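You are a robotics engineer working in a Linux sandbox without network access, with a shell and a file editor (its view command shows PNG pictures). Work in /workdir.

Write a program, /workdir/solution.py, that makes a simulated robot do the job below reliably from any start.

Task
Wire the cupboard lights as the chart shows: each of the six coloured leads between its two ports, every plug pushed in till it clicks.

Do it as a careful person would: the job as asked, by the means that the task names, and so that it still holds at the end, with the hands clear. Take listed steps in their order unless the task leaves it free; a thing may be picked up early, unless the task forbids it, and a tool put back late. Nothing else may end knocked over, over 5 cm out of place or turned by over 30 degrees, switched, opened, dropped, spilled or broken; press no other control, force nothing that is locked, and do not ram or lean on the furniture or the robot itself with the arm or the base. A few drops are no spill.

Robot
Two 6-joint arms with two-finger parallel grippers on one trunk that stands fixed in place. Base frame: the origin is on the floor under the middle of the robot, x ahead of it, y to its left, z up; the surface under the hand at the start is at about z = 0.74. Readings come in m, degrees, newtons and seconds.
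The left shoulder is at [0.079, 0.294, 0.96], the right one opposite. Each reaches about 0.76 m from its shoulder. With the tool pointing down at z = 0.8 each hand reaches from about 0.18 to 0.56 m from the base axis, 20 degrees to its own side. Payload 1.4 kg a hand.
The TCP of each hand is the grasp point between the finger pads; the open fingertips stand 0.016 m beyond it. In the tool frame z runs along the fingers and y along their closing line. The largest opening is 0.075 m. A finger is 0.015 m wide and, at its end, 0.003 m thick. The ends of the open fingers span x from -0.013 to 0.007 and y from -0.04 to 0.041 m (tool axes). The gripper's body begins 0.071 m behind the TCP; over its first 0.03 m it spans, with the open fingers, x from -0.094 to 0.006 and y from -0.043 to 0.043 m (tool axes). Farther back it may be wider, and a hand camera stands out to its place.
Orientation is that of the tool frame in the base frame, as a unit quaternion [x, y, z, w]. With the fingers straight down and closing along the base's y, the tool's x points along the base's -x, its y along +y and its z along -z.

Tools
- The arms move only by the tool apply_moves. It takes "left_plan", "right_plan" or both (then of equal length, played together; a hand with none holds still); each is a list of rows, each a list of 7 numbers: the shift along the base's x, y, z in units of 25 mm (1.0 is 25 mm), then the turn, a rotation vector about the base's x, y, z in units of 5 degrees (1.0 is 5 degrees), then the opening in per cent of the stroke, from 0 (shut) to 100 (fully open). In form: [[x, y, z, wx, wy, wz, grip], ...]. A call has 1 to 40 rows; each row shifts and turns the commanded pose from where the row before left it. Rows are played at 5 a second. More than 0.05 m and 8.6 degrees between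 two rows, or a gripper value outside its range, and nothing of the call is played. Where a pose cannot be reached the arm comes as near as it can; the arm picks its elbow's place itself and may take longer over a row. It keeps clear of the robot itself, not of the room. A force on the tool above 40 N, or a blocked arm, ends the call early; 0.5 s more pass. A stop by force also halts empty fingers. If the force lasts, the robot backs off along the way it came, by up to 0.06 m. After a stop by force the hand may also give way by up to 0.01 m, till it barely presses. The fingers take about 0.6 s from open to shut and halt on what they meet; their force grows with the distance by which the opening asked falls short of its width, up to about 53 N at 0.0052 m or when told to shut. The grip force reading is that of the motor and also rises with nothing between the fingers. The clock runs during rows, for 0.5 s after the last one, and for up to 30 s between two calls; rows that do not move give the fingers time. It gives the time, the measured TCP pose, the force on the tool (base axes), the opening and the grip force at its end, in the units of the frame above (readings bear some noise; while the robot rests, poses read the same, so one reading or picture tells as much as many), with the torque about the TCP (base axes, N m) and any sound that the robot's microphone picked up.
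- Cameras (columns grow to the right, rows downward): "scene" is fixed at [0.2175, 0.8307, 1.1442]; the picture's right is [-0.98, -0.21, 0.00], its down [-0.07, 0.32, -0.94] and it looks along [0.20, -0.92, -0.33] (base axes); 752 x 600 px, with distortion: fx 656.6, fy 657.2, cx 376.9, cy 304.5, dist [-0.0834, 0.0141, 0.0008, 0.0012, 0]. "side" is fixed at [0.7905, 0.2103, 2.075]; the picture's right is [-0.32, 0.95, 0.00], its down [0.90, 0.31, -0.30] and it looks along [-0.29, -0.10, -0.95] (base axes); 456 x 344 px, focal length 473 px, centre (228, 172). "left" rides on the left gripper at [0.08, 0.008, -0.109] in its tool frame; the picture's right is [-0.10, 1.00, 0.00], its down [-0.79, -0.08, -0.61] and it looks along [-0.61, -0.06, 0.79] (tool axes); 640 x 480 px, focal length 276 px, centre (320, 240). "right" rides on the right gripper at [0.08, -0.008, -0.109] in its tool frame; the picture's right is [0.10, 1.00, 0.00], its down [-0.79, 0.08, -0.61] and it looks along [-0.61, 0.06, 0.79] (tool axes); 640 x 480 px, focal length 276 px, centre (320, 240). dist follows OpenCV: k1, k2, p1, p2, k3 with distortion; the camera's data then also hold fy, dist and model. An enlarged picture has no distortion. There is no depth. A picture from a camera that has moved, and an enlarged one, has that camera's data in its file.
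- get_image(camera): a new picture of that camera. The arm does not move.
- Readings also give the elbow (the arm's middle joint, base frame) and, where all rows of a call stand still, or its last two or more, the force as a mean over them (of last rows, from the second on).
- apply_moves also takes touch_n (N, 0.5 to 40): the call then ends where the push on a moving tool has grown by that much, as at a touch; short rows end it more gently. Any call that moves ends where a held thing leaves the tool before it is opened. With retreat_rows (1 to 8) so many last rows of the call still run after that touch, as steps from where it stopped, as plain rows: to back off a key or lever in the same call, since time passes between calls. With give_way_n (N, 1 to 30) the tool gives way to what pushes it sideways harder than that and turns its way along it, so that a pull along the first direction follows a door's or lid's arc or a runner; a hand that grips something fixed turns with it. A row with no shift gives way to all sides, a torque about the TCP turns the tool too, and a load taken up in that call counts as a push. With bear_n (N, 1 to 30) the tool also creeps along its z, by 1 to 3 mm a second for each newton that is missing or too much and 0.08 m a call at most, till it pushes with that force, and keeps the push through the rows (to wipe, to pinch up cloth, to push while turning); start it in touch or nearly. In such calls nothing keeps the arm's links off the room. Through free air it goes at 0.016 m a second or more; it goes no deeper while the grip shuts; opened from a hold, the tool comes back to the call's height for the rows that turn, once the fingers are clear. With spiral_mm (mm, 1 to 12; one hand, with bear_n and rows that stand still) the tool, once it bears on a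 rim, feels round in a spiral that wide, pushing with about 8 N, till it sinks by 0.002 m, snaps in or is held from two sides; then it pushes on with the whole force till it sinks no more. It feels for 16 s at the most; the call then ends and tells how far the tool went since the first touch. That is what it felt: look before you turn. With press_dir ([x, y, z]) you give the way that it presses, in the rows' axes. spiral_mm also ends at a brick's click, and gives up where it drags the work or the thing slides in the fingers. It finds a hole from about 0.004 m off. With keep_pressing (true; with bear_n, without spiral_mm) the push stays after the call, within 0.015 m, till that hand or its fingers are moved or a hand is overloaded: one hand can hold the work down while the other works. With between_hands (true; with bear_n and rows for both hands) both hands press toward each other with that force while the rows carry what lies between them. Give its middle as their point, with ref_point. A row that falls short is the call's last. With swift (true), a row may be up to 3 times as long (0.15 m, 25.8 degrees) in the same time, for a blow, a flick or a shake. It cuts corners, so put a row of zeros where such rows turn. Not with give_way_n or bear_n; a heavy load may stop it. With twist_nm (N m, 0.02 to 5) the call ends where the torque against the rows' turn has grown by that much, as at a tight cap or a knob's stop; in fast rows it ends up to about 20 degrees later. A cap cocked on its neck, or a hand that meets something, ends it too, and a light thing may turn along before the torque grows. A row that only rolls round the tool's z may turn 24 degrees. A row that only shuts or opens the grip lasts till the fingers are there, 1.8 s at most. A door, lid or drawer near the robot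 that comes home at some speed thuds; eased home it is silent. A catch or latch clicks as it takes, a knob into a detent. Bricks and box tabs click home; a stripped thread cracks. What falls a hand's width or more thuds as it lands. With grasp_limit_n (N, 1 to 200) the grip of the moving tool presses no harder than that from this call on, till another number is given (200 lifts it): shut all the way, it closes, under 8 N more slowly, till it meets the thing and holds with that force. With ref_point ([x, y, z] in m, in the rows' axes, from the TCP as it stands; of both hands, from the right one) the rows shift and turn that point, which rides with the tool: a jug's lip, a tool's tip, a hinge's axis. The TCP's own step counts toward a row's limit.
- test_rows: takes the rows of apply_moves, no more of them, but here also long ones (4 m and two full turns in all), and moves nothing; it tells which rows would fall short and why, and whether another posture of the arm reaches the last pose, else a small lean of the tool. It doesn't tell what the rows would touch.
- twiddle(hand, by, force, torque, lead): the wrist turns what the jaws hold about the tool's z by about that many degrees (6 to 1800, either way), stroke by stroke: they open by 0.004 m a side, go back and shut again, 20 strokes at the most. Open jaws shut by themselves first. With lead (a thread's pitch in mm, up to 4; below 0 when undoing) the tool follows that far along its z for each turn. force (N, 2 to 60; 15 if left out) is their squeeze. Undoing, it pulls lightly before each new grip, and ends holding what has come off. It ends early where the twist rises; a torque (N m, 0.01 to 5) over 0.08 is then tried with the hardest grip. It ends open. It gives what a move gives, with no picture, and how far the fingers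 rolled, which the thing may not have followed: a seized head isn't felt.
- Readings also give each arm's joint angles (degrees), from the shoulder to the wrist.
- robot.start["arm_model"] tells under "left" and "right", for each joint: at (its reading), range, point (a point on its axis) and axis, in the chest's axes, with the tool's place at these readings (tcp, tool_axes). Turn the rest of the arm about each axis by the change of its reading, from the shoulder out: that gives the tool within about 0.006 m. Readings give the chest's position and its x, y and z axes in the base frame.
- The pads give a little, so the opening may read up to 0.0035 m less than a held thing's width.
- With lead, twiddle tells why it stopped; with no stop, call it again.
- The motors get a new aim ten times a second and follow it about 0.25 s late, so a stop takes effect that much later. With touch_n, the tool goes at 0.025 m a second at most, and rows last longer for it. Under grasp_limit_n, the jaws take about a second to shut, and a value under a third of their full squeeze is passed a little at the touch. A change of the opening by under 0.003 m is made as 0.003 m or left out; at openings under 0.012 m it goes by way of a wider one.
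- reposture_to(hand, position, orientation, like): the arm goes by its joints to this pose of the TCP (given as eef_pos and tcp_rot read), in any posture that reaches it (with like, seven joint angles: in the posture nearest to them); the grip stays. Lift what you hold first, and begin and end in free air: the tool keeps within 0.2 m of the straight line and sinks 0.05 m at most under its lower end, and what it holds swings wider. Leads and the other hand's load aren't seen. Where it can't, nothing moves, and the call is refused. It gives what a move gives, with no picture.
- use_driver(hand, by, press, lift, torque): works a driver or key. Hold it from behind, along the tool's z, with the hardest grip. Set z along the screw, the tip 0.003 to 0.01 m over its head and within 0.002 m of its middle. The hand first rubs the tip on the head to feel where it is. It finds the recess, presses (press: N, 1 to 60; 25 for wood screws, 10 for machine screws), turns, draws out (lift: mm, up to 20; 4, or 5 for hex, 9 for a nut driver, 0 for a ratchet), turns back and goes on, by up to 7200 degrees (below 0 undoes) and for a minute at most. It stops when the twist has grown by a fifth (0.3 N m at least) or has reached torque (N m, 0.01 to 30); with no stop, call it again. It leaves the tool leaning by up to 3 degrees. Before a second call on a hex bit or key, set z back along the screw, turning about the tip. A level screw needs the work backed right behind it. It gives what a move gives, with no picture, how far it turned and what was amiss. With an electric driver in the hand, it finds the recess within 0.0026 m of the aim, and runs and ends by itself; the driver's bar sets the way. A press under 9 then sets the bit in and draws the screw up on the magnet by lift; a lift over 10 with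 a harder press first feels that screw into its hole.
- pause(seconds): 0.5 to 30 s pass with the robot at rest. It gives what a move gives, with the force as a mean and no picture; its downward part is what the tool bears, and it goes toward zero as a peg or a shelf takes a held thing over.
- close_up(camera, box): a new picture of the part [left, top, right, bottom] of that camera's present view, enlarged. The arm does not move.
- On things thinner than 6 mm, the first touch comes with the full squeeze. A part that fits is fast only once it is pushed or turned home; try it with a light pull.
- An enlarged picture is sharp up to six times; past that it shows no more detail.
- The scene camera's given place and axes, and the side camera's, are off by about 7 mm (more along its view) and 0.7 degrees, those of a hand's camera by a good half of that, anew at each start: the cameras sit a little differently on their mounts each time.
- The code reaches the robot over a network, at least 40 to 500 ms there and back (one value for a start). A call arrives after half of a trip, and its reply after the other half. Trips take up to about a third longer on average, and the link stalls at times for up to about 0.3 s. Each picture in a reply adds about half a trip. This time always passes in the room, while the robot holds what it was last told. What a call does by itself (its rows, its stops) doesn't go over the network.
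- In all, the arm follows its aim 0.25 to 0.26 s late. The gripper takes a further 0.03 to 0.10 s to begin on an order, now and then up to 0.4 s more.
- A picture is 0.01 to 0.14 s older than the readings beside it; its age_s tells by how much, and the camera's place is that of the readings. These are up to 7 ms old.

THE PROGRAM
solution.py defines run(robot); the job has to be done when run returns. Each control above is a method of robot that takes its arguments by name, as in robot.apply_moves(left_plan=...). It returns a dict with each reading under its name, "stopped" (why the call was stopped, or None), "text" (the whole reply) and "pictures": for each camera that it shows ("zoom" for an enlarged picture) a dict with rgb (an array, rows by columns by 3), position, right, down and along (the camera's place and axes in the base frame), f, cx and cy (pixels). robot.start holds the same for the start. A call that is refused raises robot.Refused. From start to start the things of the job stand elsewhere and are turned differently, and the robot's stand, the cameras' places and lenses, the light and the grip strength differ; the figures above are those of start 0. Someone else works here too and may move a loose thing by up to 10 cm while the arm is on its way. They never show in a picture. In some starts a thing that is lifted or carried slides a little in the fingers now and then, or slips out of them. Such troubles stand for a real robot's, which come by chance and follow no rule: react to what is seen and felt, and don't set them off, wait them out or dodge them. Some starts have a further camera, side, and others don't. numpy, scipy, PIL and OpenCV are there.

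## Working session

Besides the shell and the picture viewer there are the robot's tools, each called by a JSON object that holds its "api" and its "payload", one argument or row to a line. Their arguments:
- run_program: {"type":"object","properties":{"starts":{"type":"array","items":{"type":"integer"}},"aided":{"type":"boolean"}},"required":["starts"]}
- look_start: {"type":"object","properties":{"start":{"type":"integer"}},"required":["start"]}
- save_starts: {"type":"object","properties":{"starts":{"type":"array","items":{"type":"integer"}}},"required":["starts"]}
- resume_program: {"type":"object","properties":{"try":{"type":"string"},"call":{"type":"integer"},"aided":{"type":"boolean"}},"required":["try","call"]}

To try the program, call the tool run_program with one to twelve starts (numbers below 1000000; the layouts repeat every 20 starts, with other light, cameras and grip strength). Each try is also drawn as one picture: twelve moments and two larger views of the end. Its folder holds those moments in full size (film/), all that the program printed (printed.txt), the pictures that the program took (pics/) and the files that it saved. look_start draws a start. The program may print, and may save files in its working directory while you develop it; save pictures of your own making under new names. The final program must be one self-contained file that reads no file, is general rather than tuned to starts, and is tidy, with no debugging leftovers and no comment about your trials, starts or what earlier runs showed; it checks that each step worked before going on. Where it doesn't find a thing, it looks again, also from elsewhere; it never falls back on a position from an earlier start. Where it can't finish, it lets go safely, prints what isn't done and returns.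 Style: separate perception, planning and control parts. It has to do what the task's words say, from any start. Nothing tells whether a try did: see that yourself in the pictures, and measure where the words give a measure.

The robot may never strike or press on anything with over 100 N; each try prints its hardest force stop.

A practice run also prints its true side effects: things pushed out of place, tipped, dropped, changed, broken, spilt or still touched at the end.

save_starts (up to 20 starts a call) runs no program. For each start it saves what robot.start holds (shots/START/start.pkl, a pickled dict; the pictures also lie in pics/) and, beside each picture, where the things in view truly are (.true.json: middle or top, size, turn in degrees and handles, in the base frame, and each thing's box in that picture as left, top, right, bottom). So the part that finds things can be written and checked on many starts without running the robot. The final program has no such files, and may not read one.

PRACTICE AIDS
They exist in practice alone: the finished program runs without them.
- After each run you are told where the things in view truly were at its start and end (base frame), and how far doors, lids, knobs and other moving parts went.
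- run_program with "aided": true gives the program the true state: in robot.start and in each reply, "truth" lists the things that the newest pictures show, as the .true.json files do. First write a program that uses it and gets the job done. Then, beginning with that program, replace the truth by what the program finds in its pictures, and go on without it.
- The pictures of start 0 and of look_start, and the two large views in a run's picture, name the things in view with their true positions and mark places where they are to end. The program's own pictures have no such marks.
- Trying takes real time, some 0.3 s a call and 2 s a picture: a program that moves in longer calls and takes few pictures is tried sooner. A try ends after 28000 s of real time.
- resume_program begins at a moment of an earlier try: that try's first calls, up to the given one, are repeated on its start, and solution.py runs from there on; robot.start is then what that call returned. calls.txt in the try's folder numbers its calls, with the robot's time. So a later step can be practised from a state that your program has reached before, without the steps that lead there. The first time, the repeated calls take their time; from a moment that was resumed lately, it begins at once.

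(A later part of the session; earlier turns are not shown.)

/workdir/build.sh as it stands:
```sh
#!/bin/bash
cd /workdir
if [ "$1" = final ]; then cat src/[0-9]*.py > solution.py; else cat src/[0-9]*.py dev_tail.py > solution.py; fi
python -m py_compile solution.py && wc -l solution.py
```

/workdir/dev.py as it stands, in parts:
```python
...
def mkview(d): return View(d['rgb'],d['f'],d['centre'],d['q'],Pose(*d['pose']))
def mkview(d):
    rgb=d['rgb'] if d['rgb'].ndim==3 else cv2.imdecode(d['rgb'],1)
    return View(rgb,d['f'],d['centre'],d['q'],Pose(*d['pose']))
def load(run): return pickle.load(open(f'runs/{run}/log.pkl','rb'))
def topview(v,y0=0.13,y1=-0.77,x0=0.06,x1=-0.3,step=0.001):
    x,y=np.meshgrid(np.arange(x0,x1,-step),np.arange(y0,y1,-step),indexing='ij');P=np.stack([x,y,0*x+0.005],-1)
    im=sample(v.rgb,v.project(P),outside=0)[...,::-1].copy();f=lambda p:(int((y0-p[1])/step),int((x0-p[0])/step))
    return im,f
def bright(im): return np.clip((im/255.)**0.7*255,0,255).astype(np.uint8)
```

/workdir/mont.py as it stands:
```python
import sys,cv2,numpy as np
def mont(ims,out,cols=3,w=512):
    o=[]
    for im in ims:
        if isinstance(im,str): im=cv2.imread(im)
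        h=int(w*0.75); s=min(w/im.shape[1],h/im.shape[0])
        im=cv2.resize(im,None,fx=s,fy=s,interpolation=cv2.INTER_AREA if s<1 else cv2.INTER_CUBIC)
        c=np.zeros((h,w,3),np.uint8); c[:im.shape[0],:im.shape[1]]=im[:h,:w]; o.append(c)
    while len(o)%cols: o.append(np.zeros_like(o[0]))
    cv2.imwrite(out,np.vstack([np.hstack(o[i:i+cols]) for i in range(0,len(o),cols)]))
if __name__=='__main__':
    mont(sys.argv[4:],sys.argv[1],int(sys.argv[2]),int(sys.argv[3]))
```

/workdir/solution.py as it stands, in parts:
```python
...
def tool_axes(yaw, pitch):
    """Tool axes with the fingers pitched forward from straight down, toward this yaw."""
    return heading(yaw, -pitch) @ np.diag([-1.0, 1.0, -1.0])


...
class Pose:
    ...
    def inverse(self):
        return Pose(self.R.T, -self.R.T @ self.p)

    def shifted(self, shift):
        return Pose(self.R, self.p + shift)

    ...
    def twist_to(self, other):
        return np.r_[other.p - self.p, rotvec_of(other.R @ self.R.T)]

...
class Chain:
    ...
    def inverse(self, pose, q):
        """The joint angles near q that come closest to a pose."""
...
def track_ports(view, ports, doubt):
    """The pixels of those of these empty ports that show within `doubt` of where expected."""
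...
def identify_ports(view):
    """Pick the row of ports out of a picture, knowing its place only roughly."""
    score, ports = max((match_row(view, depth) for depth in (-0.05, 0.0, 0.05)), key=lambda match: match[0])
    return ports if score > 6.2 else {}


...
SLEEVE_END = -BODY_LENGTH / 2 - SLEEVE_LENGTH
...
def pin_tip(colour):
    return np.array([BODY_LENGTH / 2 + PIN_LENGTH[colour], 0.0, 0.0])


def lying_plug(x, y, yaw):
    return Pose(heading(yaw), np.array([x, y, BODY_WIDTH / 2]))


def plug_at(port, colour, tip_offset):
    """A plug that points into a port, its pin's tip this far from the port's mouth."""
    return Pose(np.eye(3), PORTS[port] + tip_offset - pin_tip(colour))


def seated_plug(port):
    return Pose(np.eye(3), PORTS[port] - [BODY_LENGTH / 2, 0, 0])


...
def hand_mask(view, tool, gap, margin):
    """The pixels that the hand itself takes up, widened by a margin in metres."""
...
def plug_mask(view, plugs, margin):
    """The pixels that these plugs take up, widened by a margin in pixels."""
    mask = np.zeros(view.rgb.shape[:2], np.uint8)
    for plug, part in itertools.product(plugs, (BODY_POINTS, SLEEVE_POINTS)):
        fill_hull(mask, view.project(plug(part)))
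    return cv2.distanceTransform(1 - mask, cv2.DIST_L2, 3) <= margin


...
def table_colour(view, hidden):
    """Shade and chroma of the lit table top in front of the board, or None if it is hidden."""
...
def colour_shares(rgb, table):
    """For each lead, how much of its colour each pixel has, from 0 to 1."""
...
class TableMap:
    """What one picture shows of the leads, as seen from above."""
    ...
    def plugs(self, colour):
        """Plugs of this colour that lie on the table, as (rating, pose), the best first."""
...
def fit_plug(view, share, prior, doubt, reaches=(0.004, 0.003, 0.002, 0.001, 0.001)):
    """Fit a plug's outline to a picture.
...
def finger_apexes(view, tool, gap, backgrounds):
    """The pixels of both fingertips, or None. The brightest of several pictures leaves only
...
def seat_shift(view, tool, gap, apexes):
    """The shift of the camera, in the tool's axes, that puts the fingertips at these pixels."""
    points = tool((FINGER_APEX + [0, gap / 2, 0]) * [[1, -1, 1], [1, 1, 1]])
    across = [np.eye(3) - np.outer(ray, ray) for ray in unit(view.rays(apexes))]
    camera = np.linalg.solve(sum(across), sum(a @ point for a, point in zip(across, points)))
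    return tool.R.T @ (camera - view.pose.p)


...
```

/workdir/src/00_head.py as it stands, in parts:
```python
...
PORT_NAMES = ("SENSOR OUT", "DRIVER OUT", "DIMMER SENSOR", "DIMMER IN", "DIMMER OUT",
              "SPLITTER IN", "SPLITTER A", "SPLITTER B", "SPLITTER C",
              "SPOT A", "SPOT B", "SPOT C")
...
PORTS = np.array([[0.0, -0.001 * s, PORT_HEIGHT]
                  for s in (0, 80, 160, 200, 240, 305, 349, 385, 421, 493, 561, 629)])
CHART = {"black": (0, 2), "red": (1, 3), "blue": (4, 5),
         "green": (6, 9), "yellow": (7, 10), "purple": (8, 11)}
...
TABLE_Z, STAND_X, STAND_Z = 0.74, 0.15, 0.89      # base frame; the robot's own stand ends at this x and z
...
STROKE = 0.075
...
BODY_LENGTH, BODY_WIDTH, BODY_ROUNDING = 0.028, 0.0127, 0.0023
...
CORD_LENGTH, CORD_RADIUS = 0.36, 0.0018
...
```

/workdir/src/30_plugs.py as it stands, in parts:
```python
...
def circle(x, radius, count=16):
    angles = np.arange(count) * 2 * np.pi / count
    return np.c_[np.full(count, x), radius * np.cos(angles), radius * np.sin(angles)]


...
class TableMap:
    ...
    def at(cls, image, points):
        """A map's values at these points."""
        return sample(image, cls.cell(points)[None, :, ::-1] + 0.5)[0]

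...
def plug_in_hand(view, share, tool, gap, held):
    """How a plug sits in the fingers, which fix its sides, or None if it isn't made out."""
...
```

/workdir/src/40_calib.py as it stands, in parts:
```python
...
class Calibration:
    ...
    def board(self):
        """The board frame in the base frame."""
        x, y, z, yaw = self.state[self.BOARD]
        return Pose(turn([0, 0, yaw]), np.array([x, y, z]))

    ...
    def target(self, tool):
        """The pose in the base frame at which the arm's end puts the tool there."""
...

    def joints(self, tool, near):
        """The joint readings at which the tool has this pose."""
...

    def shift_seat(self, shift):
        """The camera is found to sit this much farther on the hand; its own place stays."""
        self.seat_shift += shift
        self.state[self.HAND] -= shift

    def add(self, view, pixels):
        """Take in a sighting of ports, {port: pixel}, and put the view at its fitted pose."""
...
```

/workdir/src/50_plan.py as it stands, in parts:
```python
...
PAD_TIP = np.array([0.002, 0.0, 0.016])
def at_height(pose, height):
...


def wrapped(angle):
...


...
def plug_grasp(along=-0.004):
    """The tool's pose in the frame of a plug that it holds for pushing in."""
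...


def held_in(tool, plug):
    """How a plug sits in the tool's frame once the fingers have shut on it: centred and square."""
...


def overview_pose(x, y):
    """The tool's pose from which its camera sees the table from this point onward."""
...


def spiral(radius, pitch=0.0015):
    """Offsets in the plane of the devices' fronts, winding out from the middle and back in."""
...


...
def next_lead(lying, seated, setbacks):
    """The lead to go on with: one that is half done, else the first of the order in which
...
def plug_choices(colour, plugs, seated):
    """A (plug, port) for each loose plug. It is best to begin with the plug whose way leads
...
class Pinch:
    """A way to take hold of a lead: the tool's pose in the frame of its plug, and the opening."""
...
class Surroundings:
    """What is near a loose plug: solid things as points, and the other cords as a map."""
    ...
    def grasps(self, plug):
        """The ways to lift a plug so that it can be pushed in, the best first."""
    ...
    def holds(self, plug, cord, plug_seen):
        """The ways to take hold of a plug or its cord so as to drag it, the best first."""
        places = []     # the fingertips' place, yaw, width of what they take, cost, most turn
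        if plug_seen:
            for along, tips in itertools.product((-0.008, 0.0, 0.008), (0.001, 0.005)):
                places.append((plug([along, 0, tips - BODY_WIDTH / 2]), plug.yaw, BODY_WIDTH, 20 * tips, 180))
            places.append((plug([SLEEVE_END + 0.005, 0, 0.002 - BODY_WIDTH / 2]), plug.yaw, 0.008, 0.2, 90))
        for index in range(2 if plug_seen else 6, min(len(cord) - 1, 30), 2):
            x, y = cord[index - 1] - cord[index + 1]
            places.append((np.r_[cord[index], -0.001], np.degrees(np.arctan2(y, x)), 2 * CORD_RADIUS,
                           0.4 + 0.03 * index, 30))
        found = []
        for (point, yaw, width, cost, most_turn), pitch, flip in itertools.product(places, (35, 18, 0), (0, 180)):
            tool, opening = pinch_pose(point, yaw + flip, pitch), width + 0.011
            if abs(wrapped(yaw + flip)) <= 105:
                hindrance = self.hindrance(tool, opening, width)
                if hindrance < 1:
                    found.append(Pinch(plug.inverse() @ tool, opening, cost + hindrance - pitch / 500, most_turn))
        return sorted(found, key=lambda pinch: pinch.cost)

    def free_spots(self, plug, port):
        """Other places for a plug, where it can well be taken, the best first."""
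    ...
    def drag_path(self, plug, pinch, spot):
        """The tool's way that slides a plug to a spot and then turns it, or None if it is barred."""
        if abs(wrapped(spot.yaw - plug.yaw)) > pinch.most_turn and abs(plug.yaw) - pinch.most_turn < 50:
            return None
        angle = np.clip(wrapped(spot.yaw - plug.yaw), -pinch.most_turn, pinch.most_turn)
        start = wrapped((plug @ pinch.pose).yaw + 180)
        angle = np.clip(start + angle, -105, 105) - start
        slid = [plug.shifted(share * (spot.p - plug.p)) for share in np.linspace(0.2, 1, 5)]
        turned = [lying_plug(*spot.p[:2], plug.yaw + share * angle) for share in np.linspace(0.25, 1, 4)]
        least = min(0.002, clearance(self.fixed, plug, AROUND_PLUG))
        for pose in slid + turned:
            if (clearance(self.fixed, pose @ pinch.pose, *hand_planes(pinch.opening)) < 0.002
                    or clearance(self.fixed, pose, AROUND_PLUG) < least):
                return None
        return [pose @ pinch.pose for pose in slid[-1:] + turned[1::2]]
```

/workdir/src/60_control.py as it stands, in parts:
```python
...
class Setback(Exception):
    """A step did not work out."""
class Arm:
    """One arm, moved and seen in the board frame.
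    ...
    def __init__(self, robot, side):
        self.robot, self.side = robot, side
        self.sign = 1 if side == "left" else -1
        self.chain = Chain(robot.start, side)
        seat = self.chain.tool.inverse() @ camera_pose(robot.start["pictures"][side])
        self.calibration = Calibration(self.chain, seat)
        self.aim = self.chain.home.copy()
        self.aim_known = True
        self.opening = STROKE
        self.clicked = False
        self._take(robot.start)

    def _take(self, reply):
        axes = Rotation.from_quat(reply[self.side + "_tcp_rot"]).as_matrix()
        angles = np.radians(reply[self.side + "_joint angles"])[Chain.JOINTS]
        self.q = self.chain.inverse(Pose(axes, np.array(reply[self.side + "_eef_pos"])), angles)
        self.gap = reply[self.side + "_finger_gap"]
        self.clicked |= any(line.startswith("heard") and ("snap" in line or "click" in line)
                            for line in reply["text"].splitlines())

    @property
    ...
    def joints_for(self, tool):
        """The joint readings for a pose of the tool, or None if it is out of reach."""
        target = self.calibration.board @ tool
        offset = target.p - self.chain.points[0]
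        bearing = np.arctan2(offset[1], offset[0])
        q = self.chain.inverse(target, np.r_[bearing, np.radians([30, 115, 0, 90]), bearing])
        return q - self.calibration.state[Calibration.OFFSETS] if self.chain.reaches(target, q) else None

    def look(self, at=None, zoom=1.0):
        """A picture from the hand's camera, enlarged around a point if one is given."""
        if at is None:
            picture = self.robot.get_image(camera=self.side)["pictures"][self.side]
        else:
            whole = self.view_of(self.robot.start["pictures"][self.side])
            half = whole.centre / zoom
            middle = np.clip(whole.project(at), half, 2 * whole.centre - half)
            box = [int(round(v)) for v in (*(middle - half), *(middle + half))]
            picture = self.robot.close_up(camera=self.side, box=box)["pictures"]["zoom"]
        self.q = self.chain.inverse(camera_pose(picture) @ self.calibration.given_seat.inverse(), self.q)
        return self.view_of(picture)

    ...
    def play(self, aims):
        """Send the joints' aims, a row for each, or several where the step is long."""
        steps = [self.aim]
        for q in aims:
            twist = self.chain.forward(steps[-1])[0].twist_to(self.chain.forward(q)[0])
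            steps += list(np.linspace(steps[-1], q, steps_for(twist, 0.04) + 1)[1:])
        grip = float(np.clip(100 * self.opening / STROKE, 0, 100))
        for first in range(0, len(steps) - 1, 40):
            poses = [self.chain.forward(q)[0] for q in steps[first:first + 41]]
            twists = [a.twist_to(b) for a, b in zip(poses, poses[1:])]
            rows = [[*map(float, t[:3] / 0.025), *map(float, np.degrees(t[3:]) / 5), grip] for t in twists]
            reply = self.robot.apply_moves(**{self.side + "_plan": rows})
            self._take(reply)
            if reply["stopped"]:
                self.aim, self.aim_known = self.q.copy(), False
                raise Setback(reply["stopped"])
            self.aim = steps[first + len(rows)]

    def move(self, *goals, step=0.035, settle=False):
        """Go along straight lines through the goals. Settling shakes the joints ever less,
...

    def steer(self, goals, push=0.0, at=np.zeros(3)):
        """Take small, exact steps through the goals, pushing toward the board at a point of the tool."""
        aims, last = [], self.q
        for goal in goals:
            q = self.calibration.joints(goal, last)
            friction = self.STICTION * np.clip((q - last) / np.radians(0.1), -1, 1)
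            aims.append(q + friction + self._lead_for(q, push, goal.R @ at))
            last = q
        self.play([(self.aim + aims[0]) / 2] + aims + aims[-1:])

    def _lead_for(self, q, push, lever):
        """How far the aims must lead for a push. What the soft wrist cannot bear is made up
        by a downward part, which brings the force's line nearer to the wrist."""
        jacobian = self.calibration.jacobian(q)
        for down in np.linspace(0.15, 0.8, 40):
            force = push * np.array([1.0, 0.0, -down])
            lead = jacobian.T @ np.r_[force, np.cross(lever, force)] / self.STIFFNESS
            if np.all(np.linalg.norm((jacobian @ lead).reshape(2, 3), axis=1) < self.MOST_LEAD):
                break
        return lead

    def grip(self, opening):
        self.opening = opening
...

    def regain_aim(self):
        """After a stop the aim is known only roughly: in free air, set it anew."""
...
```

```bash
cd /workdir && python - <<'E'
p='/workdir/src/50_plan.py';s=open(p).read()
s=s.replace("""        if abs(wrapped(spot.yaw - plug.yaw)) > pinch.most_turn and abs(plug.yaw) - pinch.most_turn < 50:
            return None
""","")
s=s.replace("angle = np.clip(start + angle, -105, 105) - start","angle = np.clip(start + angle, -80, 80) - start")
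s=s.replace("found.append(Pinch(plug.inverse() @ tool, opening, cost + hindrance - pitch / 500, most_turn))",
"found.append(Pinch(plug.inverse() @ tool, opening, cost + hindrance + (flip - pitch) / 500, most_turn))")
open(p,'w').write(s)

p='/workdir/src/60_control.py';s=open(p).read()
s=s.replace("""        self.aim_known = True
        self.opening = STROKE
""","""        self.aim_known = True
        self.friction, self.sag = self.STICTION.copy(), np.zeros(6)
        self.opening = STROKE
""")
s=s.replace("target = self.calibration.board @ tool\n","target = self.calibration.target(tool)\n")
s=s.replace("""        self.clicked |= any(line.startswith("heard") and ("snap" in line or "click" in line)
                            for line in reply["text"].splitlines())
""","""        self._listen(reply)

    def _listen(self, reply):
        self.clicked |= any(line.startswith("heard") and ("snap" in line or "click" in line)
                            for line in reply["text"].splitlines())
""")
s=s.replace("""            picture = self.robot.get_image(camera=self.side)["pictures"][self.side]
""","""            reply = self.robot.get_image(camera=self.side)
""")
s=s.replace("""            picture = self.robot.close_up(camera=self.side, box=box)["pictures"]["zoom"]
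""","""            reply = self.robot.close_up(camera=self.side, box=box)
        self._listen(reply)
        picture = reply["pictures"][self.side if at is None else "zoom"]
""")
old=s[s.index("    def steer(self"):s.index("    def _lead_for")]
new='''    def steer(self, goals, push=0.0, at=np.zeros(3)):
        """Take small, exact steps through the goals, pushing toward the board at a point of the
        tool. Returns which way each joint was to go last, and by how much it has fallen short."""
        aims, last = [], self.q
        for goal in goals:
            q = self.calibration.joints(goal, last)
            way = np.clip((q - last) / np.radians(0.1), -1, 1)
            aims.append(q + self.sag + way * self.friction + self._lead_for(q, push, goal.R @ at))
            last = q
        self.play([(self.aim + aims[0]) / 2] + aims + aims[-1:])
        return way, last - self.q

    def approach(self, goals, at=np.zeros(3)):
        """Steer through free air, learning the joints' friction and sag. Returns how far a point
        of the tool is off."""
        way, short = self.steer(goals, at=at)
        short = 0.35 * np.clip(short, -self.STICTION, self.STICTION) * (np.abs(way) == 1)
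        self.sag = np.clip(self.sag + short, -2 * self.STICTION, 2 * self.STICTION)
        self.friction = np.clip(self.friction + way * short, 0.3 * self.STICTION, 2.5 * self.STICTION)
        return self.tool(at) - goals[-1](at)

'''
s=s.replace(old,new)
open(p,'w').write(s)
E
cat > src/65_skills.py <<'E'


# --------------------------------------------------------------------------------------
# Control: what a hand does
# --------------------------------------------------------------------------------------
TRAVEL_HEIGHT, CARRY_HEIGHT = 0.10, 0.07
ROW_MIDDLE = PORTS[[0, -1], 1].mean()
BEFORE_PORT = np.array([-0.017, 0.0, -0.005])       # with the pin's tip here, the camera sees the port
HOLDING = (BODY_WIDTH - 0.0022, BODY_WIDTH + 0.0008)    # the gap reads within this on a plug's body


class Hand:
    """The steps of the job, as one hand takes them. Each raises Setback if it fails."""
    # x, y from the row's middle toward the arm's own side, z, yaw toward that side, pitch
    SURVEY = ((-0.17, 0.10, 0.13, 0, 40), (-0.14, 0.10, 0.13, 0, 45), (-0.13, -0.02, 0.13, -10, 45),
              (-0.08, 0.05, 0.10, 15, 40), (-0.07, 0.22, 0.09, 0, 30), (-0.09, 0.15, 0.16, -20, 15),
              (-0.17, 0.20, 0.11, -10, 30), (-0.06, 0.30, 0.05, 0, 35), (-0.06, 0.14, 0.05, 0, 35),
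              (-0.06, 0.0, 0.05, 0, 35))

    def __init__(self, robot, side):
        self.arm = Arm(robot, side)
        self.table = None
        self.parked = False

    def strain(self, *poses):
        """How awkward these poses of the tool are for the arm; infinite if one is out of reach."""
        worst = 0.0
        for pose in poses:
            q = self.arm.joints_for(pose)
            if q is None or q[2] < np.radians(20):
                return np.inf
            worst = max(worst, abs(q[0]) + 2 * max(0.0, np.radians(70) - q[2]))
        return worst

    def within_reach(self, pose):
        """The pose itself, or else one on the way from it to the middle of the arm's range."""
        easy = self.arm.calibration.board.inverse()([0.36, 0.25 * self.arm.sign, 0.0])
        for share in np.linspace(0, 1, 21):
            nearer = pose.shifted(share * (easy - pose.p) * [1, 1, 0])
            q = self.arm.joints_for(nearer)
            if q is not None and q[2] > np.radians(35):
                return nearer
        raise Setback("a pose is out of reach")

    def travel(self, goal, height=TRAVEL_HEIGHT, step=0.035):
        """Go up, across above the leads, and down."""
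        arm, self.parked = self.arm, False
        arm.calibration.play[:] = 0
        start = arm.calibration.tool(arm.aim)
        up = [at_height(start, height)] if start.p[2] < height - 0.005 else []
        over = [at_height(goal, height)] if goal.p[2] < height else []
        arm.move(*up, *over, goal, step=step)

    def park(self):
        if not self.parked:
            rest = Pose(tool_axes(0, 0), np.array([0.30, 0.42 * self.arm.sign, TABLE_Z + 0.26]))
            self.travel(self.arm.calibration.board.inverse() @ rest)
            self.parked = True

    def calibrate(self):
        """Look at the row of ports from several sides, then at the hand's own fingertips."""
        arm, calibration = self.arm, self.arm.calibration
        backgrounds = [arm.robot.start["pictures"][arm.side]["rgb"]]
        for aside, (x, y, z, yaw, pitch) in itertools.product((0.0, -0.08, 0.08), self.SURVEY):
            if len(calibration.sightings) < 2:      # the board's place is still unsure
                x, z = min(x, -0.13), max(z, 0.13)
            place = np.array([x, ROW_MIDDLE + arm.sign * y + aside, z])
            self.travel(self.within_reach(Pose(tool_axes(arm.sign * yaw, pitch), place)))
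            view = arm.look()
            backgrounds.append(view.rgb)
            ports = track_ports(view, range(len(PORTS)), 0.012) if calibration.sightings else {}
            if len(ports) < 4 and len(calibration.sightings) < 3:
                ports = identify_ports(view)
            if len(ports) >= 2:
                calibration.add(view, ports)
            if len(calibration.sightings) >= len(self.SURVEY):
                apexes = finger_apexes(view, arm.tool, arm.gap, backgrounds)
                if apexes is not None:
                    calibration.shift_seat(seat_shift(view, arm.tool, arm.gap, apexes))
                    return
        raise Setback(f"the {arm.side} hand could not be calibrated against the ports")

    def map_of(self, view, seated):
        hidden = hand_mask(view, self.arm.tool, self.arm.gap, 0.003)
        hidden |= plug_mask(view, [seated_plug(port) for port in seated], 0.003 * view.f / 0.3)
        return TableMap(view, hidden, self.table)

    def overview(self, x, y, seated):
        self.arm.opening = STROKE
        self.travel(self.within_reach(overview_pose(x, y)))
        self.arm.regain_aim()
        view = self.arm.look()
        table = table_colour(view, hand_mask(view, self.arm.tool, self.arm.gap, 0.003))
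        self.table = self.table if table is None else table
        if self.table is None:
            raise Setback("the table is not in sight")
        return self.map_of(view, seated)

    def locate(self, colour, plug, seated, zoom):
        """Look closely at a lying plug. Returns its pose, or None, and the map around it."""
        view = self.arm.look(plug.p, zoom)
        table = self.map_of(view, seated)
        for rating, match in table.plugs(colour):
            if rating > 0.35 and np.linalg.norm(match.p - plug.p) < 0.015:
                doubt = np.array([0.003, 0.003, 1e-4, 0.01, 0.01, 0.15])
                return fit_plug(view, table.picture_shares[colour], match, doubt)[0], table
        return None, table

    def hover(self, colour, plug, pinch, seated):
        """Go to just above a lying plug. Returns its pose as seen from there, or None."""
        self.arm.opening = 0.034
        self.travel((plug @ pinch.pose).shifted([0, 0, 0.05]))
        seen, _ = self.locate(colour, plug, seated, 2.5)
        return seen if seen and abs(wrapped(seen.yaw - plug.yaw)) < 25 else None

    def take_hold(self, tool, opening):
        """Come down to a pose and shut the fingers."""
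        arm = self.arm

        def above(*heights):
            return [tool.shifted([0, 0, height]) for height in heights]

        arm.opening = opening
        arm.move(*above(0.045, 0.03), step=0.01)
        if np.linalg.norm(arm.approach(above(0.026, 0.022))) > 0.0015:
            arm.approach(above(0.018))
        arm.steer(above(0.014, 0.01, 0.006, 0.003))
        arm.steer([tool])
        if np.linalg.norm(arm.tool.p - tool.p) > 0.0015:
            arm.steer([tool])
        if arm.tool.p[2] > tool.p[2] + 0.005:
            raise Setback("the fingers have met something on the way down")
        arm.grip(0.0)

    def take_plug(self, colour, plug, pinch):
        """Shut the fingers on a plug's body. Returns the plug's pose in the tool's frame."""
        self.take_hold(plug @ pinch.pose, pinch.opening)
        self.check_hold(colour)
        return held_in(self.arm.tool, plug)

    def check_hold(self, colour):
        if not HOLDING[0] < self.arm.gap < HOLDING[1]:
            raise Setback(f"the fingers do not hold the {colour} plug by its body")

    def drag(self, colour, start, opening, path):
        """Slide a part of a lead over the table, beneath whatever lies across it."""
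        self.take_hold(start, opening)
        if self.arm.gap < 0.001:
            raise Setback(f"the fingers have missed the {colour} lead")
        self.arm.steer([start.shifted([0, 0, 0.003])])
        self.arm.move(*[tool.shifted([0, 0, 0.004]) for tool in path], step=0.01)

    def lay_down(self, tool):
        """Put what the fingers hold back on the table, with the tool at this pose."""
        self.travel(tool.shifted([0, 0, 0.025]), CARRY_HEIGHT, step=0.02)
        self.arm.steer([tool.shifted([0, 0, height]) for height in (0.018, 0.012, 0.007, 0.003, 0.002)])

    def let_go(self):
        """Open the fingers a little and draw them up and back."""
        arm = self.arm
        arm.grip(min(arm.opening if arm.opening > 0 else arm.gap + 0.011, STROKE))
        tool = arm.tool
        if tool.p[2] < TRAVEL_HEIGHT - 0.03:
            arm.move(tool.shifted([-0.003, 0, 0.03]), at_height(tool.shifted([-0.015, 0, 0]), TRAVEL_HEIGHT), step=0.015)

    def sight(self, colour, port, held, seated):
        """In front of a port, see where the empty ports are and how the plug sits in the fingers."""
        arm = self.arm
        self.check_hold(colour)
        view = arm.look(PORTS[port] - [0.015, 0, 0], 2.0)
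        ports = track_ports(view, set(range(len(PORTS))) - seated, 0.005)
        if ports:
            arm.calibration.add(view, ports)
        sits = plug_in_hand(view, colour_shares(view.rgb, self.table)[colour], arm.tool, arm.gap, held)
        if sits and abs(held.twist_to(sits)[4]) > np.radians(9):
            raise Setback(f"the {colour} plug has turned in the fingers")
        return sits or held

    def plug_in(self, colour, port, held, seated):
        """Carry a plug to its port and push it in till it clicks."""
        arm = self.arm
        before = plug_at(port, colour, BEFORE_PORT) @ held.inverse()
        if np.linalg.norm(arm.tool.p - before.p) > 0.02:
            self.travel(before.shifted([-0.03, 0, 0.015]), CARRY_HEIGHT, step=0.02)
        for radius in (0.003, 0.0045, 0.006):
            arm.move(before, step=0.01, settle=True)
            pin = Pin(arm, colour, port, self.sight(colour, port, held, seated))
            if pin.push_home(radius):
                return
            pin.withdraw()
        raise Setback(f"the {colour} plug does not go into {PORT_NAMES[port]}")


class Pin:
    """The pin of a held plug, steered by the offset of its tip from a port's mouth."""
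    FLEX = 0.00023      # by how much a push of one newton makes the tip seem farther ahead

    def __init__(self, arm, colour, port, held):
        self.arm, self.colour, self.port, self.held = arm, colour, port, held
        self.point = held(pin_tip(colour))

    @property
    def tip(self):
        return self.arm.tool(self.point) - PORTS[self.port]

    def poses(self, tips):
        return [plug_at(self.port, self.colour, tip) @ self.held.inverse() for tip in tips]

    def press(self, push, around=np.zeros((2, 3))):
        """Push along the port's axis, at these offsets from it."""
        self.arm.steer(self.poses(around + self.tip * [1, 0, 0]), push, self.point)

    def push_home(self, radius):
        """Touch the port with the pin, feel round for the hole, and push ever harder.
        Tells whether it has clicked."""
        arm = self.arm
        arm.approach(self.poses([[-0.014, 0, -0.002], [-0.011, 0, 0]]), self.point)
        for x in (-0.008, -0.005, -0.003):
            if np.abs(arm.approach(self.poses([[x, 0, 0]]), self.point)[1:]).max() < 0.001 and x > -0.006:
                break
        arm.clicked = False
        arm.steer(self.poses([[-0.001, 0, 0], [0.001, 0, 0], [0.003, 0, 0]]), 0.0, self.point)
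        self.press(2.0)
        self.press(3.0, spiral(radius))
        for push in (8, 13, 17, 21, 25, 28, 31):
            self.press(push)
            if arm.clicked or (push >= 17 and self.tip[0] - self.FLEX * push < 0.0015):
                break
        arm.steer(self.poses([[self.tip[0] - 0.9 * self.FLEX * push, 0, 0]] * 2), 0.0, self.point)
        return arm.clicked

    def withdraw(self):
        """Pull the pin out of the port, as gently as will do."""
        for pull in (0, 4, 8, 13, 18, 24, 30):
            self.arm.steer(self.poses([[-0.009, 0, 0]] * 2), -pull, self.point)
            if self.tip[0] < -0.004 - self.FLEX * pull:
                return
        self.press(0.0)
        raise Stuck(f"the {self.colour} plug sticks in {PORT_NAMES[self.port]}")
E
cat > src/70_job.py <<'E'


# --------------------------------------------------------------------------------------
# The job
# --------------------------------------------------------------------------------------
class Job:
    MOST_SETBACKS = 18      # for each lead

    def __init__(self, robot):
        self.hands = [Hand(robot, side) for side in ("left", "right")]
        self.seated = set()         # ports in which a plug has clicked
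        self.doubtful = set()       # ports in which a plug may stick without having clicked
        self.lying = {colour: [] for colour in CHART}
        self.setbacks = dict.fromkeys(CHART, 0)
        self.failures = []          # where grasps have failed

    def use(self, hand):
        for other in self.hands:
            if other is not hand:
                other.park()
        return hand

    def hand_at(self, y):
        return self.hands[int(self.hands[0].arm.calibration.board([-0.1, y, 0])[1] < 0)]

    def hand_for(self, *poses):
        """The hand that reaches these poses of the tool best, or None."""
        strain, index = min((hand.strain(*poses), index) for index, hand in enumerate(self.hands))
        return self.hands[index] if strain < np.inf else None

    def open_ports(self, colour):
        return [port for port in CHART[colour] if port not in self.seated]

    def look_over(self, x, y, hand):
        """Look down on the table, and note the plugs that lie there."""
        table = self.use(hand).overview(x, y, self.seated | self.doubtful)
        middle = table.view.pose.p[1]
        for colour in CHART:
            found = table.plugs(colour) if self.open_ports(colour) else []
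            found = [pose for rating, pose in found
                     if rating > LEAST_RATING[colour] and abs(pose.p[1] - middle) < 0.25 and pose.p[0] < -0.02]
            unseen = [pose for pose in self.lying[colour]
                      if abs(pose.p[1] - middle) > 0.25 or table.at(np.float32(table.seen), pose.p[None])[0] < 0.5]
            self.lying[colour] = (found + unseen)[:len(self.open_ports(colour))]
        return table

    def search(self, colour):
        """Look for a lead's loose plugs, from several places if need be. Returns the hand that looked."""
        known = self.lying[colour] or [seated_plug(port).shifted([-0.1, 0, 0]) for port in self.open_ports(colour)]
        x = np.clip(min(pose.p[0] for pose in known) - 0.1, -0.32, -0.2)
        y = np.mean([pose.p[1] for pose in known])
        for place in ((x, y), (-0.3, y + 0.12), (-0.3, y - 0.12), (-0.18, y + 0.06), (-0.18, y - 0.06),
                      (-0.27, ROW_MIDDLE + 0.25), (-0.27, ROW_MIDDLE), (-0.27, ROW_MIDDLE - 0.25)):
            self.lying[colour] = []
            hand = self.hand_at(place[1])
            table = self.look_over(*place, hand)
            if self.lying[colour]:
                break
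        else:
            hand = self.hand_at(y)
            table = self.look_over(-0.27, y, hand)
        return hand, table

    def surroundings(self, table, colour, plug):
        others = [pose for poses in self.lying.values() for pose in poses if np.linalg.norm(pose.p - plug.p) > 0.011]
        return Surroundings(table, colour, others, self.seated | self.doubtful, self.hands[0].arm.calibration.board)

    def work_on(self, colour):
        """Bring one more plug of a lead into its port, or nearer to that."""
        for port in self.doubtful.intersection(CHART[colour]):
            return self.plug_anew(colour, port)
        looking, table = self.search(colour)
        if not self.lying[colour]:
            return self.fetch_by_cord(colour, table)
        blocked = []
        for plug, port in plug_choices(colour, self.lying[colour], self.seated):
            seen, near = looking.locate(colour, plug, self.seated, 2.0)
            plug = seen or plug
            around = self.surroundings(near, colour, plug)
            failures = sum(np.linalg.norm(place - plug.p) < 0.012 for place in self.failures)
            for pinch in around.grasps(plug) if failures < 2 else []:
                hand = self.hand_for(plug @ pinch.pose, seated_plug(port) @ pinch.pose)
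                if hand:
                    return self.connect(self.use(hand), colour, plug, pinch, port)
            blocked.append((failures, plug, port, around, near.cord(colour, plug, 0.16)))
        _, plug, port, around, cord = min(blocked, key=lambda item: item[0])
        self.drag(colour, plug, port, around, around.holds(plug, cord, True))

    def connect(self, hand, colour, plug, pinch, port):
        """Take a plug off the table and plug it in; else put it back."""
        self.failures.append(plug.p)
        if hand.table is None:
            hand.overview(-0.27, plug.p[1], self.seated)
        plug = hand.hover(colour, plug, pinch, self.seated)
        if plug is None:
            raise Setback(f"the {colour} plug is not where it was")
        try:
            self.insert(hand, colour, port, hand.take_plug(colour, plug, pinch), plug @ pinch.pose)
            self.failures.pop()
            self.lying[colour] = [pose for pose in self.lying[colour] if np.linalg.norm(pose.p - plug.p) > 0.02]
        finally:
            hand.let_go()

    def insert(self, hand, colour, port, held, put_back):
        try:
            hand.plug_in(colour, port, held, self.seated | self.doubtful)
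            self.seated.add(port)
        except Setback:
            if (hand.arm.tool @ held)(pin_tip(colour))[0] > -0.003:
                self.doubtful.add(port)
            elif hand.arm.gap > 0.002:
                hand.lay_down(put_back)
            raise

    def plug_anew(self, colour, port):
        """Pull out a plug that sticks in its port without having clicked, and push it in again."""
        self.doubtful.discard(port)
        plug, pinch = seated_plug(port).shifted([-0.004, 0, 0]), Pinch(plug_grasp(), 0.026, 0.0)
        hand = self.hand_for(plug @ pinch.pose)
        if hand is None or port in self.use(hand).empty_ports(port):
            return
        try:
            hand.travel((plug @ pinch.pose).shifted([0, 0, 0.05]))
            held = hand.take_plug(colour, plug, pinch)
            self.doubtful.add(port)
            Pin(hand.arm, colour, port, held).withdraw()
            self.doubtful.discard(port)
            self.insert(hand, colour, port, held, lying_plug(-0.09, PORTS[port, 1], 0) @ pinch.pose)
        finally:
            hand.let_go()

    def drag(self, colour, plug, port, around, pinches):
        """Slide a plug that cannot be taken where it lies to a better place."""
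        self.setbacks[colour] += 1
        spots = around.free_spots(plug, port)[:60:3]
        tried = sum(np.linalg.norm(place - plug.p) < 0.012 for place in self.failures)
        self.failures.append(plug.p)
        skipped = 3 * max(0, tried - 2) % max(len(pinches), 1)
        for pinch in pinches[skipped:] + pinches[:skipped]:
            if not self.hand_for(plug @ pinch.pose):
                continue
            for spot in spots:
                path = around.drag_path(plug, pinch, spot)
                hand = path and self.hand_for(plug @ pinch.pose, *path)
                if hand:
                    try:
                        start = (self.use(hand).hover(colour, plug, pinch, self.seated) or plug) @ pinch.pose
                        hand.drag(colour, start, pinch.opening, path)
                    finally:
                        hand.let_go()
                    self.lying[colour] = [spot]
                    return
        raise Setback(f"the {colour} plug can be neither taken nor dragged")

    def fetch_by_cord(self, colour, table):
        """Follow the cord from a lead's seated plug to where it gets lost, and draw that end out."""
        for port in self.seated.intersection(CHART[colour]):
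            cord = table.cord(colour, seated_plug(port), CORD_LENGTH)[::-1]
            if len(cord) > 24:
                x, y = cord[0] - cord[3]
                plug = lying_plug(*cord[0], np.degrees(np.arctan2(y, x))) @ Pose(np.eye(3), np.array([-SLEEVE_END, 0, 0]))
                around = self.surroundings(table, colour, plug)
                return self.drag(colour, plug, self.open_ports(colour)[0], around, around.holds(plug, cord[:-16], False))
        raise Setback(f"no {colour} plug is to be seen")

    def check_ports(self):
        """Look at all ports once more; one that shows empty has lost its plug."""
        for port in (1, 4, 7, 10):
            self.seated -= self.use(self.hand_at(PORTS[port, 1])).empty_ports(port)

    def wire(self):
        while (colour := next_lead(self.lying, self.seated, self.setbacks)) and self.setbacks[colour] < self.MOST_SETBACKS:
            try:
                self.work_on(colour)
            except Setback as setback:
                print(f"Setback: {setback}.")
                self.setbacks[colour] += 1

    def run(self):
        left, right = self.hands
        self.use(right).calibrate()
        self.look_over(-0.29, ROW_MIDDLE - 0.2, right)
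        left.arm.calibration.expect_board(right.arm.calibration)
        self.use(left).calibrate()
        self.look_over(-0.29, ROW_MIDDLE + 0.2, left)
        for _ in range(3):
            self.wire()
            wired = set(self.seated)
            self.check_ports()
            if self.seated == wired:
                break

    def finish(self):
        for hand in self.hands:
            try:
                hand.park()
            except Setback as setback:
                print(f"The {hand.arm.side} hand is not parked: {setback}.")
        for colour in CHART:
            for port in self.open_ports(colour):
                print(f"Not done: the {colour} lead is not plugged into {PORT_NAMES[port]}.")
        if len(self.seated) == len(PORTS):
            print("All twelve plugs have clicked into their ports.")


def run(robot):
    job = Job(robot)
    try:
        job.run()
    except Setback as setback:
        print(f"Given up: {setback}.")
    job.finish()
E
python - <<'E'
p='/workdir/src/40_calib.py';s=open(p).read()
s=s.replace('''    def shift_seat(self''','''    def expect_board(self, other):
        """Begin from where the other arm has found the board."""
        self.prior[self.BOARD] = self.state[self.BOARD] = other.state[self.BOARD]

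    def shift_seat(self''')
open(p,'w').write(s)
p='/workdir/src/00_head.py';s=open(p).read()
s=s.rstrip('\n')+'\nLEAST_RATING = {colour: 0.4 if colour == "black" else 0.5 for colour in CHART}     # for a match to count as a plug\n'
open(p,'w').write(s)
p='/workdir/src/65_skills.py';s=open(p).read()
s=s.replace("raise Stuck(","raise Setback(")
s=s.replace('''    def locate(self''','''    def empty_ports(self, port):
        """Which of the ports around this one show empty."""
        self.arm.opening = STROKE
        self.travel(self.within_reach(Pose(tool_axes(0, 25), PORTS[port] + [-0.05, 0, 0.075])))
        return set(track_ports(self.arm.look(PORTS[port], 1.5), range(len(PORTS)), 0.005))

    def locate(self''')
open(p,'w').write(s)
E
cat > dev_tail.py <<'E'


# ---- development logging ----
import pickle,sys,time,traceback
LOG=[];TXT=open('log.txt','w');CTX={}
np.set_printoptions(precision=4,suppress=True,linewidth=200)
def pack(v):
    if isinstance(v,View): return dict(v.__dict__,pose=(v.pose.R,v.pose.p),rgb=cv2.imencode('.png',v.rgb)[1])
    if isinstance(v,Pose): return (v.R,v.p)
    return v
def keep(tag,**kw): LOG.append(dict(tag=tag,n=CTX.get('n',0),**{k:pack(v) for k,v in kw.items()}))
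def say(*a): print('[%d]'%CTX.get('n',0),*a,file=TXT,flush=True)
def mm(v): return (np.asarray(v)*1e3).round(1)
def pl(p): return '%.0f,%.0f,%.0f'%(p.p[0]*1e3,p.p[1]*1e3,p.yaw)
def wrap(owner,name):
    def deco(f):
        old=getattr(owner,name) if owner else globals()[name]
        g=lambda *a,**k:f(old,*a,**k)
        setattr(owner,name,g) if owner else globals().__setitem__(name,g)
    return deco
class Counted:
    def __init__(s,r): s.r=r
    def __getattr__(s,k):
        v=getattr(s.r,k)
        if k in('start','Refused'): return v
        def f(**kw):
            CTX['n']=CTX.get('n',0)+1;r=v(**kw)
            for l in r['text'].split('\n'):
                if l.startswith(('heard','stopped')): say('   *',l[:150])
            return r
        return f
def ctx(arm): return dict(tool=arm.tool,gap=arm.gap,side=arm.side,table=CTX['hands'][arm.side].table,colour=CTX.get('colour'),port=CTX.get('port'))
@wrap(Hand,'__init__')
def _(old,self,robot,side):
    old(self,robot,side);CTX.setdefault('hands',{})[side]=self
@wrap(Arm,'_take')
def _(old,self,reply):
    old(self,reply);self.reply=reply;CTX['arm']=self
@wrap(Arm,'play')
def _(old,self,aims):
    q0=self.q.copy()
    try: old(self,aims)
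    finally: keep('call',side=self.side,aims=np.array(aims),q0=q0,q=self.q.copy(),F=self.reply[self.side+'_ft_force'],T=self.reply[self.side+'_ft_torque'],gap=self.gap,tool=self.tool,time=self.reply['time'])
@wrap(Arm,'look')
def _(old,self,*a,**k):
    v=old(self,*a,**k);CTX['view']=v;CTX['arm']=self;return v
@wrap(Arm,'steer')
def _(old,self,goals,push=0.0,at=np.zeros(3)):
    r=old(self,goals,push,at)
    if CTX.get('port') is not None and np.any(at): say('   push %4.1f'%push,'tip',mm(self.tool(at)-PORTS[CTX['port']]),'goal',mm(goals[-1](at)-PORTS[CTX['port']]),'F',self.reply[self.side+'_ft_force'],'rows',len(goals));keep('push',push=push,tip=self.tool(at)-PORTS[CTX['port']],clicked=self.clicked,port=CTX['port'],rows=len(goals),F=self.reply[self.side+'_ft_force'])
    else: say('   steer err',mm(self.tool.p-goals[-1].p),'z',mm(goals[-1].p[2]))
    return r
@wrap(Calibration,'add')
def _(old,self,view,px):
    t=self.tool(view.q);old(self,view,px);say('  ports',list(px),mm(self.tool(view.q).p-t.p))
@wrap(Calibration,'shift_seat')
def _(old,self,sh):
    old(self,sh);say('CAL finger seat',mm(sh),'hand',mm(self.state[6:9]),'board',self.state[12:],'offs',np.degrees(self.state[:6]).round(1))
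@wrap(None,'fit_plug')
def _(old,view,share,prior,*a,**k):
    p,s=old(view,share,prior,*a,**k);t=prior.twist_to(p);say('  fit',CTX.get('stage'),mm(t[:3]),np.degrees(t[3:]).round(1),'support %.2f'%s)
    keep('fit',v=view if view is not CTX.get('kept') else None,prior=prior,plug=p,support=s,stage=CTX.get('stage'),**ctx(CTX['arm']));CTX['kept']=view;return p,s
@wrap(Job,'look_over')
def _(old,self,x,y,h):
    m=old(self,x,y,h)
    keep('over',v=m.view,seated=set(self.seated),lying={c:[pack(p) for p in l] for c,l in self.lying.items()},**ctx(h.arm))
    say('over',h.arm.side,'x %.0f y %.0f'%(x*1e3,y*1e3),' '.join('%s:%s'%(c,';'.join(pl(p) for p in l)) for c,l in self.lying.items() if l));return m
@wrap(Hand,'locate')
def _(old,self,colour,plug,seated,zoom):
    CTX['stage']='hover' if zoom>2.2 else 'top';r=old(self,colour,plug,seated,zoom)
    if r[0] is None: keep('lost',v=r[1].view,plug=plug,stage=CTX['stage'],**ctx(self.arm));say('NOTE lost from',CTX['stage'])
    return r
@wrap(Job,'connect')
def _(old,self,hand,colour,plug,pinch,port):
    CTX['port']=None;say('PICK',hand.arm.side,colour,pl(plug),'along %.0f open %.0f cost %.2f'%(pinch.pose(PAD_TIP)[0]*1e3,pinch.opening*1e3,pinch.cost+30*pinch.opening))
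    old(self,hand,colour,plug,pinch,port)
@wrap(Hand,'drag')
def _(old,self,colour,start,opening,path):
    say('DRAG',self.arm.side,colour,'at',mm(start(PAD_TIP)),'yaw %.0f'%wrapped(start.yaw+180),'open',mm(opening),'to',mm(path[-1](PAD_TIP)),'yaw %.0f'%wrapped(path[-1].yaw+180));old(self,colour,start,opening,path);say('NOTE gap',self.arm.gap)
@wrap(Hand,'take_hold')
def _(old,self,tool,opening):
    try: old(self,tool,opening)
    finally: say('  hold err',mm(self.arm.tool.p-tool.p),'gap',self.arm.gap,'fr',np.degrees(self.arm.friction).round(1),'sag',np.degrees(self.arm.sag).round(1))
@wrap(Hand,'plug_in')
def _(old,self,colour,port,*a):
    CTX.update(port=port,stage='front',tries=0);say('PLUG',colour,port);old(self,colour,port,*a);say('  SEATED',port,'tries',CTX['tries'])
@wrap(Job,'plug_anew')
def _(old,self,colour,port):
    CTX['port']=port;say('PICK ANEW',colour,port);old(self,colour,port)
@wrap(Hand,'empty_ports')
def _(old,self,port):
    r=old(self,port);keep('check',v=CTX['view'],empty=r,at=port,**ctx(self.arm));say('CHECK',port,r);return r
@wrap(Pin,'push_home')
def _(old,self,*a):
    CTX['tries']+=1;ok=old(self,*a)
    if HOME_PICS or not ok:
        v=self.arm.look(PORTS[self.port]-[.015,0,0],3.0);keep('home' if ok else 'miss',v=v,plug=self.arm.tool@self.held,**ctx(self.arm))
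    return ok
@wrap(Job,'work_on')
def _(old,self,colour):
    CTX['colour']=colour;CTX['port']=None
    try: old(self,colour)
    except Setback as e: say('SETBACK',colour,e);raise
HOME_PICS=False
_run=run
def run(robot):
    t=time.process_time()
    try: _run(Counted(robot))
    finally: say('END cpu %.0f'%(time.process_time()-t),'time',CTX['arm'].reply['time']);pickle.dump(LOG,open('log.pkl','wb'))
E
cat > summ.py <<'E'
import sys,re,glob
for pat in sys.argv[1:]:
  for path in sorted(glob.glob(f'/workdir/runs/{pat}*/log.txt')):
    print('==',path.split('/')[-2]);cur='';last=0;ff=''
    for l in open(path):
        l=re.sub(r' +',' ',l.rstrip()).replace('[ ','[').replace(' ]',']')
        if ' CAL ' in l: print(l[:150])
        if 'PICK' in l or 'DRAG' in l or 'CHECK' in l and '{' in l or ' END' in l:
            if cur: print(cur)
            cur=l.replace('PICK ','').replace('along -4 open 26 ','')
        elif ' fit front' in l:
            m=re.findall(r'-?\d+\.\d*',l);ff=ff or ' |f%s,%s p%s s%s'%(m[0],m[2],m[4],m[6])
        elif 'hold err' in l: cur+=' z'+l.split(']')[1].split()[-1]+(' gap'+l.split('gap ')[1].split()[0] if not 0.0105<float(l.split('gap ')[1].split()[0])<0.0135 else '')
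        elif 'PLUG' in l: cur+=' ->'+l.split()[-1]
        elif ' push ' in l:
            cur+=ff;ff=''
            p=float(l.split()[2]);t=l.split('tip ')[1].split(' goal')[0]
            if p==3: cur+=' m'+t
            if p>3: last=p;F=l.split(' F [')[1].split(',')[0]
            if p<0: cur+=' pull%d'%-p
        elif 'heard' in l and 'snap' not in l: cur+=' *'+l.split('heard: ')[1]
        elif 'stopped' in l and 'SETBACK' not in l: cur+=' *STOP'
        elif 'SEATED' in l: cur+=' OK%d(%s)'%(last,F)
        elif 'SETBACK' in l: print(cur+ff,'\n   !!',l[:130]);cur='';ff=''
        elif 'NOTE' in l: cur+=' <'+l.split('NOTE ')[1]+'>'
    print(cur)
E
./build.sh && python -m pyflakes solution.py 2>/dev/null | head
```

```text
1691 solution.py
```

```bash
cd /workdir && wc -l src/*.py && cat > t_plan.py <<'E'
from dev import *
L=load(sys.argv[1]);ims=[]
for e in L:
    if e['tag']!='over' or e['n'] not in map(int,sys.argv[2:]): continue
    v=mkview(e['v']);tool=Pose(*e['tool']);seated=e['seated']
    hid=hand_mask(v,tool,e['gap'],0.003)|plug_mask(v,[seated_plug(p) for p in seated],0.003*v.f/0.3)
    T=TableMap(v,hid,e['table']);im,f=topview(v);im=bright(im)
    ly={c:[p for r,p in T.plugs(c) if r>LEAST_RATING[c] and p.p[0]<-.02 and abs(p.p[1]-v.pose.p[1])<.25][:sum(k not in seated for k in CHART[c])] for c in CHART}
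    for c in CHART:
        for plug in ly[c]:
            t=time.time()
            A=Surroundings(T,c,[p for l in ly.values() for p in l if p is not plug],seated,Pose(np.eye(3),np.array([.54,.33,.74])))
            g=A.grasps(plug);t1=time.time()
            print(e['n'],c,plug.p,round(plug.yaw),[(round(p.pose(PAD_TIP)[0]*1e3),p.opening,round(p.cost+30*p.opening,2)) for p in g[:2]],len(g),'%.2f'%(t1-t))
            if not g:
                cord=T.cord(c,plug,.16);H=A.holds(plug,cord,True);t2=time.time();S=A.free_spots(plug,[k for k in CHART[c] if k not in seated][0]);t3=time.time()
                print('   holds',len(H),[((p.pose(PAD_TIP)*1e3).round(),round(p.cost,2)) for p in H[:4]],'%.2f %.2f'%(t2-t1,t3-t2),'spots',[(s.p.round(3),round(s.yaw)) for s in S[:3]])
                for h in H[:3]:
                    paths=[(s,A.drag_path(plug,h,s)) for s in S[:60:3]];ok=[(s,p) for s,p in paths if p];print('     ok',len(ok))
                    if ok:
                        s,p=ok[0];pts=[(plug@h.pose)(PAD_TIP)]+[k(PAD_TIP) for k in p]
                        cv2.polylines(im,[np.array([f(k) for k in pts])],False,(255,255,255),1);cv2.circle(im,f(pts[0]),3,(255,255,255),1);break
    ims.append(im)
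cv2.imwrite('v/m.png',np.vstack(ims))
E
python t_plan.py 011_start0 123 197 389; python t_plan.py 011_start3 121 316 >/dev/null; python t_plan.py 011_start0 123 197 389 >/dev/null
```

```text
   53 src/00_head.py
  149 src/10_geometry.py
  112 src/20_ports.py
  294 src/30_plugs.py
   40 src/35_fingers.py
  106 src/40_calib.py
  211 src/50_plan.py
  160 src/60_control.py
  245 src/65_skills.py
  212 src/70_job.py
 1582 total
123 black [-0.073  -0.165   0.0063] 0 [(-4, 0.026, np.float32(0.46)), (-8, 0.026, np.float32(0.58))] 10 0.03
123 blue [-0.123  -0.285   0.0063] -30 [(-4, 0.026, np.float32(0.45)), (0, 0.026, np.float32(0.56))] 10 0.03
123 yellow [-0.037  -0.325   0.0063] 50 [] 0 0.00
   holds 30 [(array([-83.,   8.,  -7.]), np.float32(0.69)), (array([-83.,   8.,  -7.]), np.float32(0.72)), (array([-92.,   9.,  -7.]), np.float64(0.75)), (array([-83.,   8.,  -7.]), np.float32(0.76))] 0.26 0.03 spots [(array([-0.105, -0.4  ,  0.006]), 0), (array([-0.09 , -0.4  ,  0.006]), 0), (array([-0.075, -0.4  ,  0.006]), 0)]
     ok 20
123 purple [-0.136  -0.608   0.0063] -30 [(-4, 0.026, np.float32(0.02)), (0, 0.026, np.float32(0.14))] 10 0.03
197 purple [-0.162  -0.657   0.0063] -80 [(-4, 0.026, np.float32(0.5)), (4, 0.026, np.float32(0.57))] 10 0.02
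389 black [-0.03   -0.212   0.0063] -20 [] 0 0.00
   holds 17 [(array([-130.,   16.,   -7.]), np.float32(1.04)), (array([-139.,   19.,   -7.]), np.float32(1.05)), (array([-139.,   19.,   -7.]), np.float32(1.09)), (array([-130.,   16.,   -7.]), np.float32(1.11))] 0.29 0.03 spots [(array([-0.09 , -0.152,  0.006]), 0), (array([-0.075, -0.152,  0.006]), 0), (array([-0.105, -0.152,  0.006]), 0)]
     ok 10
389 blue [-0.037  -0.239   0.0063] -50 [] 0 0.05
   holds 12 [(array([-82., -13.,  -7.]), np.float32(1.1)), (array([-82., -13.,  -7.]), np.float32(1.17)), (array([-82., -13.,  -7.]), np.float32(1.22)), (array([-125.,  -77.,   -7.]), np.float32(1.68))] 0.30 0.05 spots [(array([-0.105, -0.239,  0.006]), 0), (array([-0.09 , -0.239,  0.006]), 0), (array([-0.105, -0.224,  0.006]), 0)]
     ok 20
```

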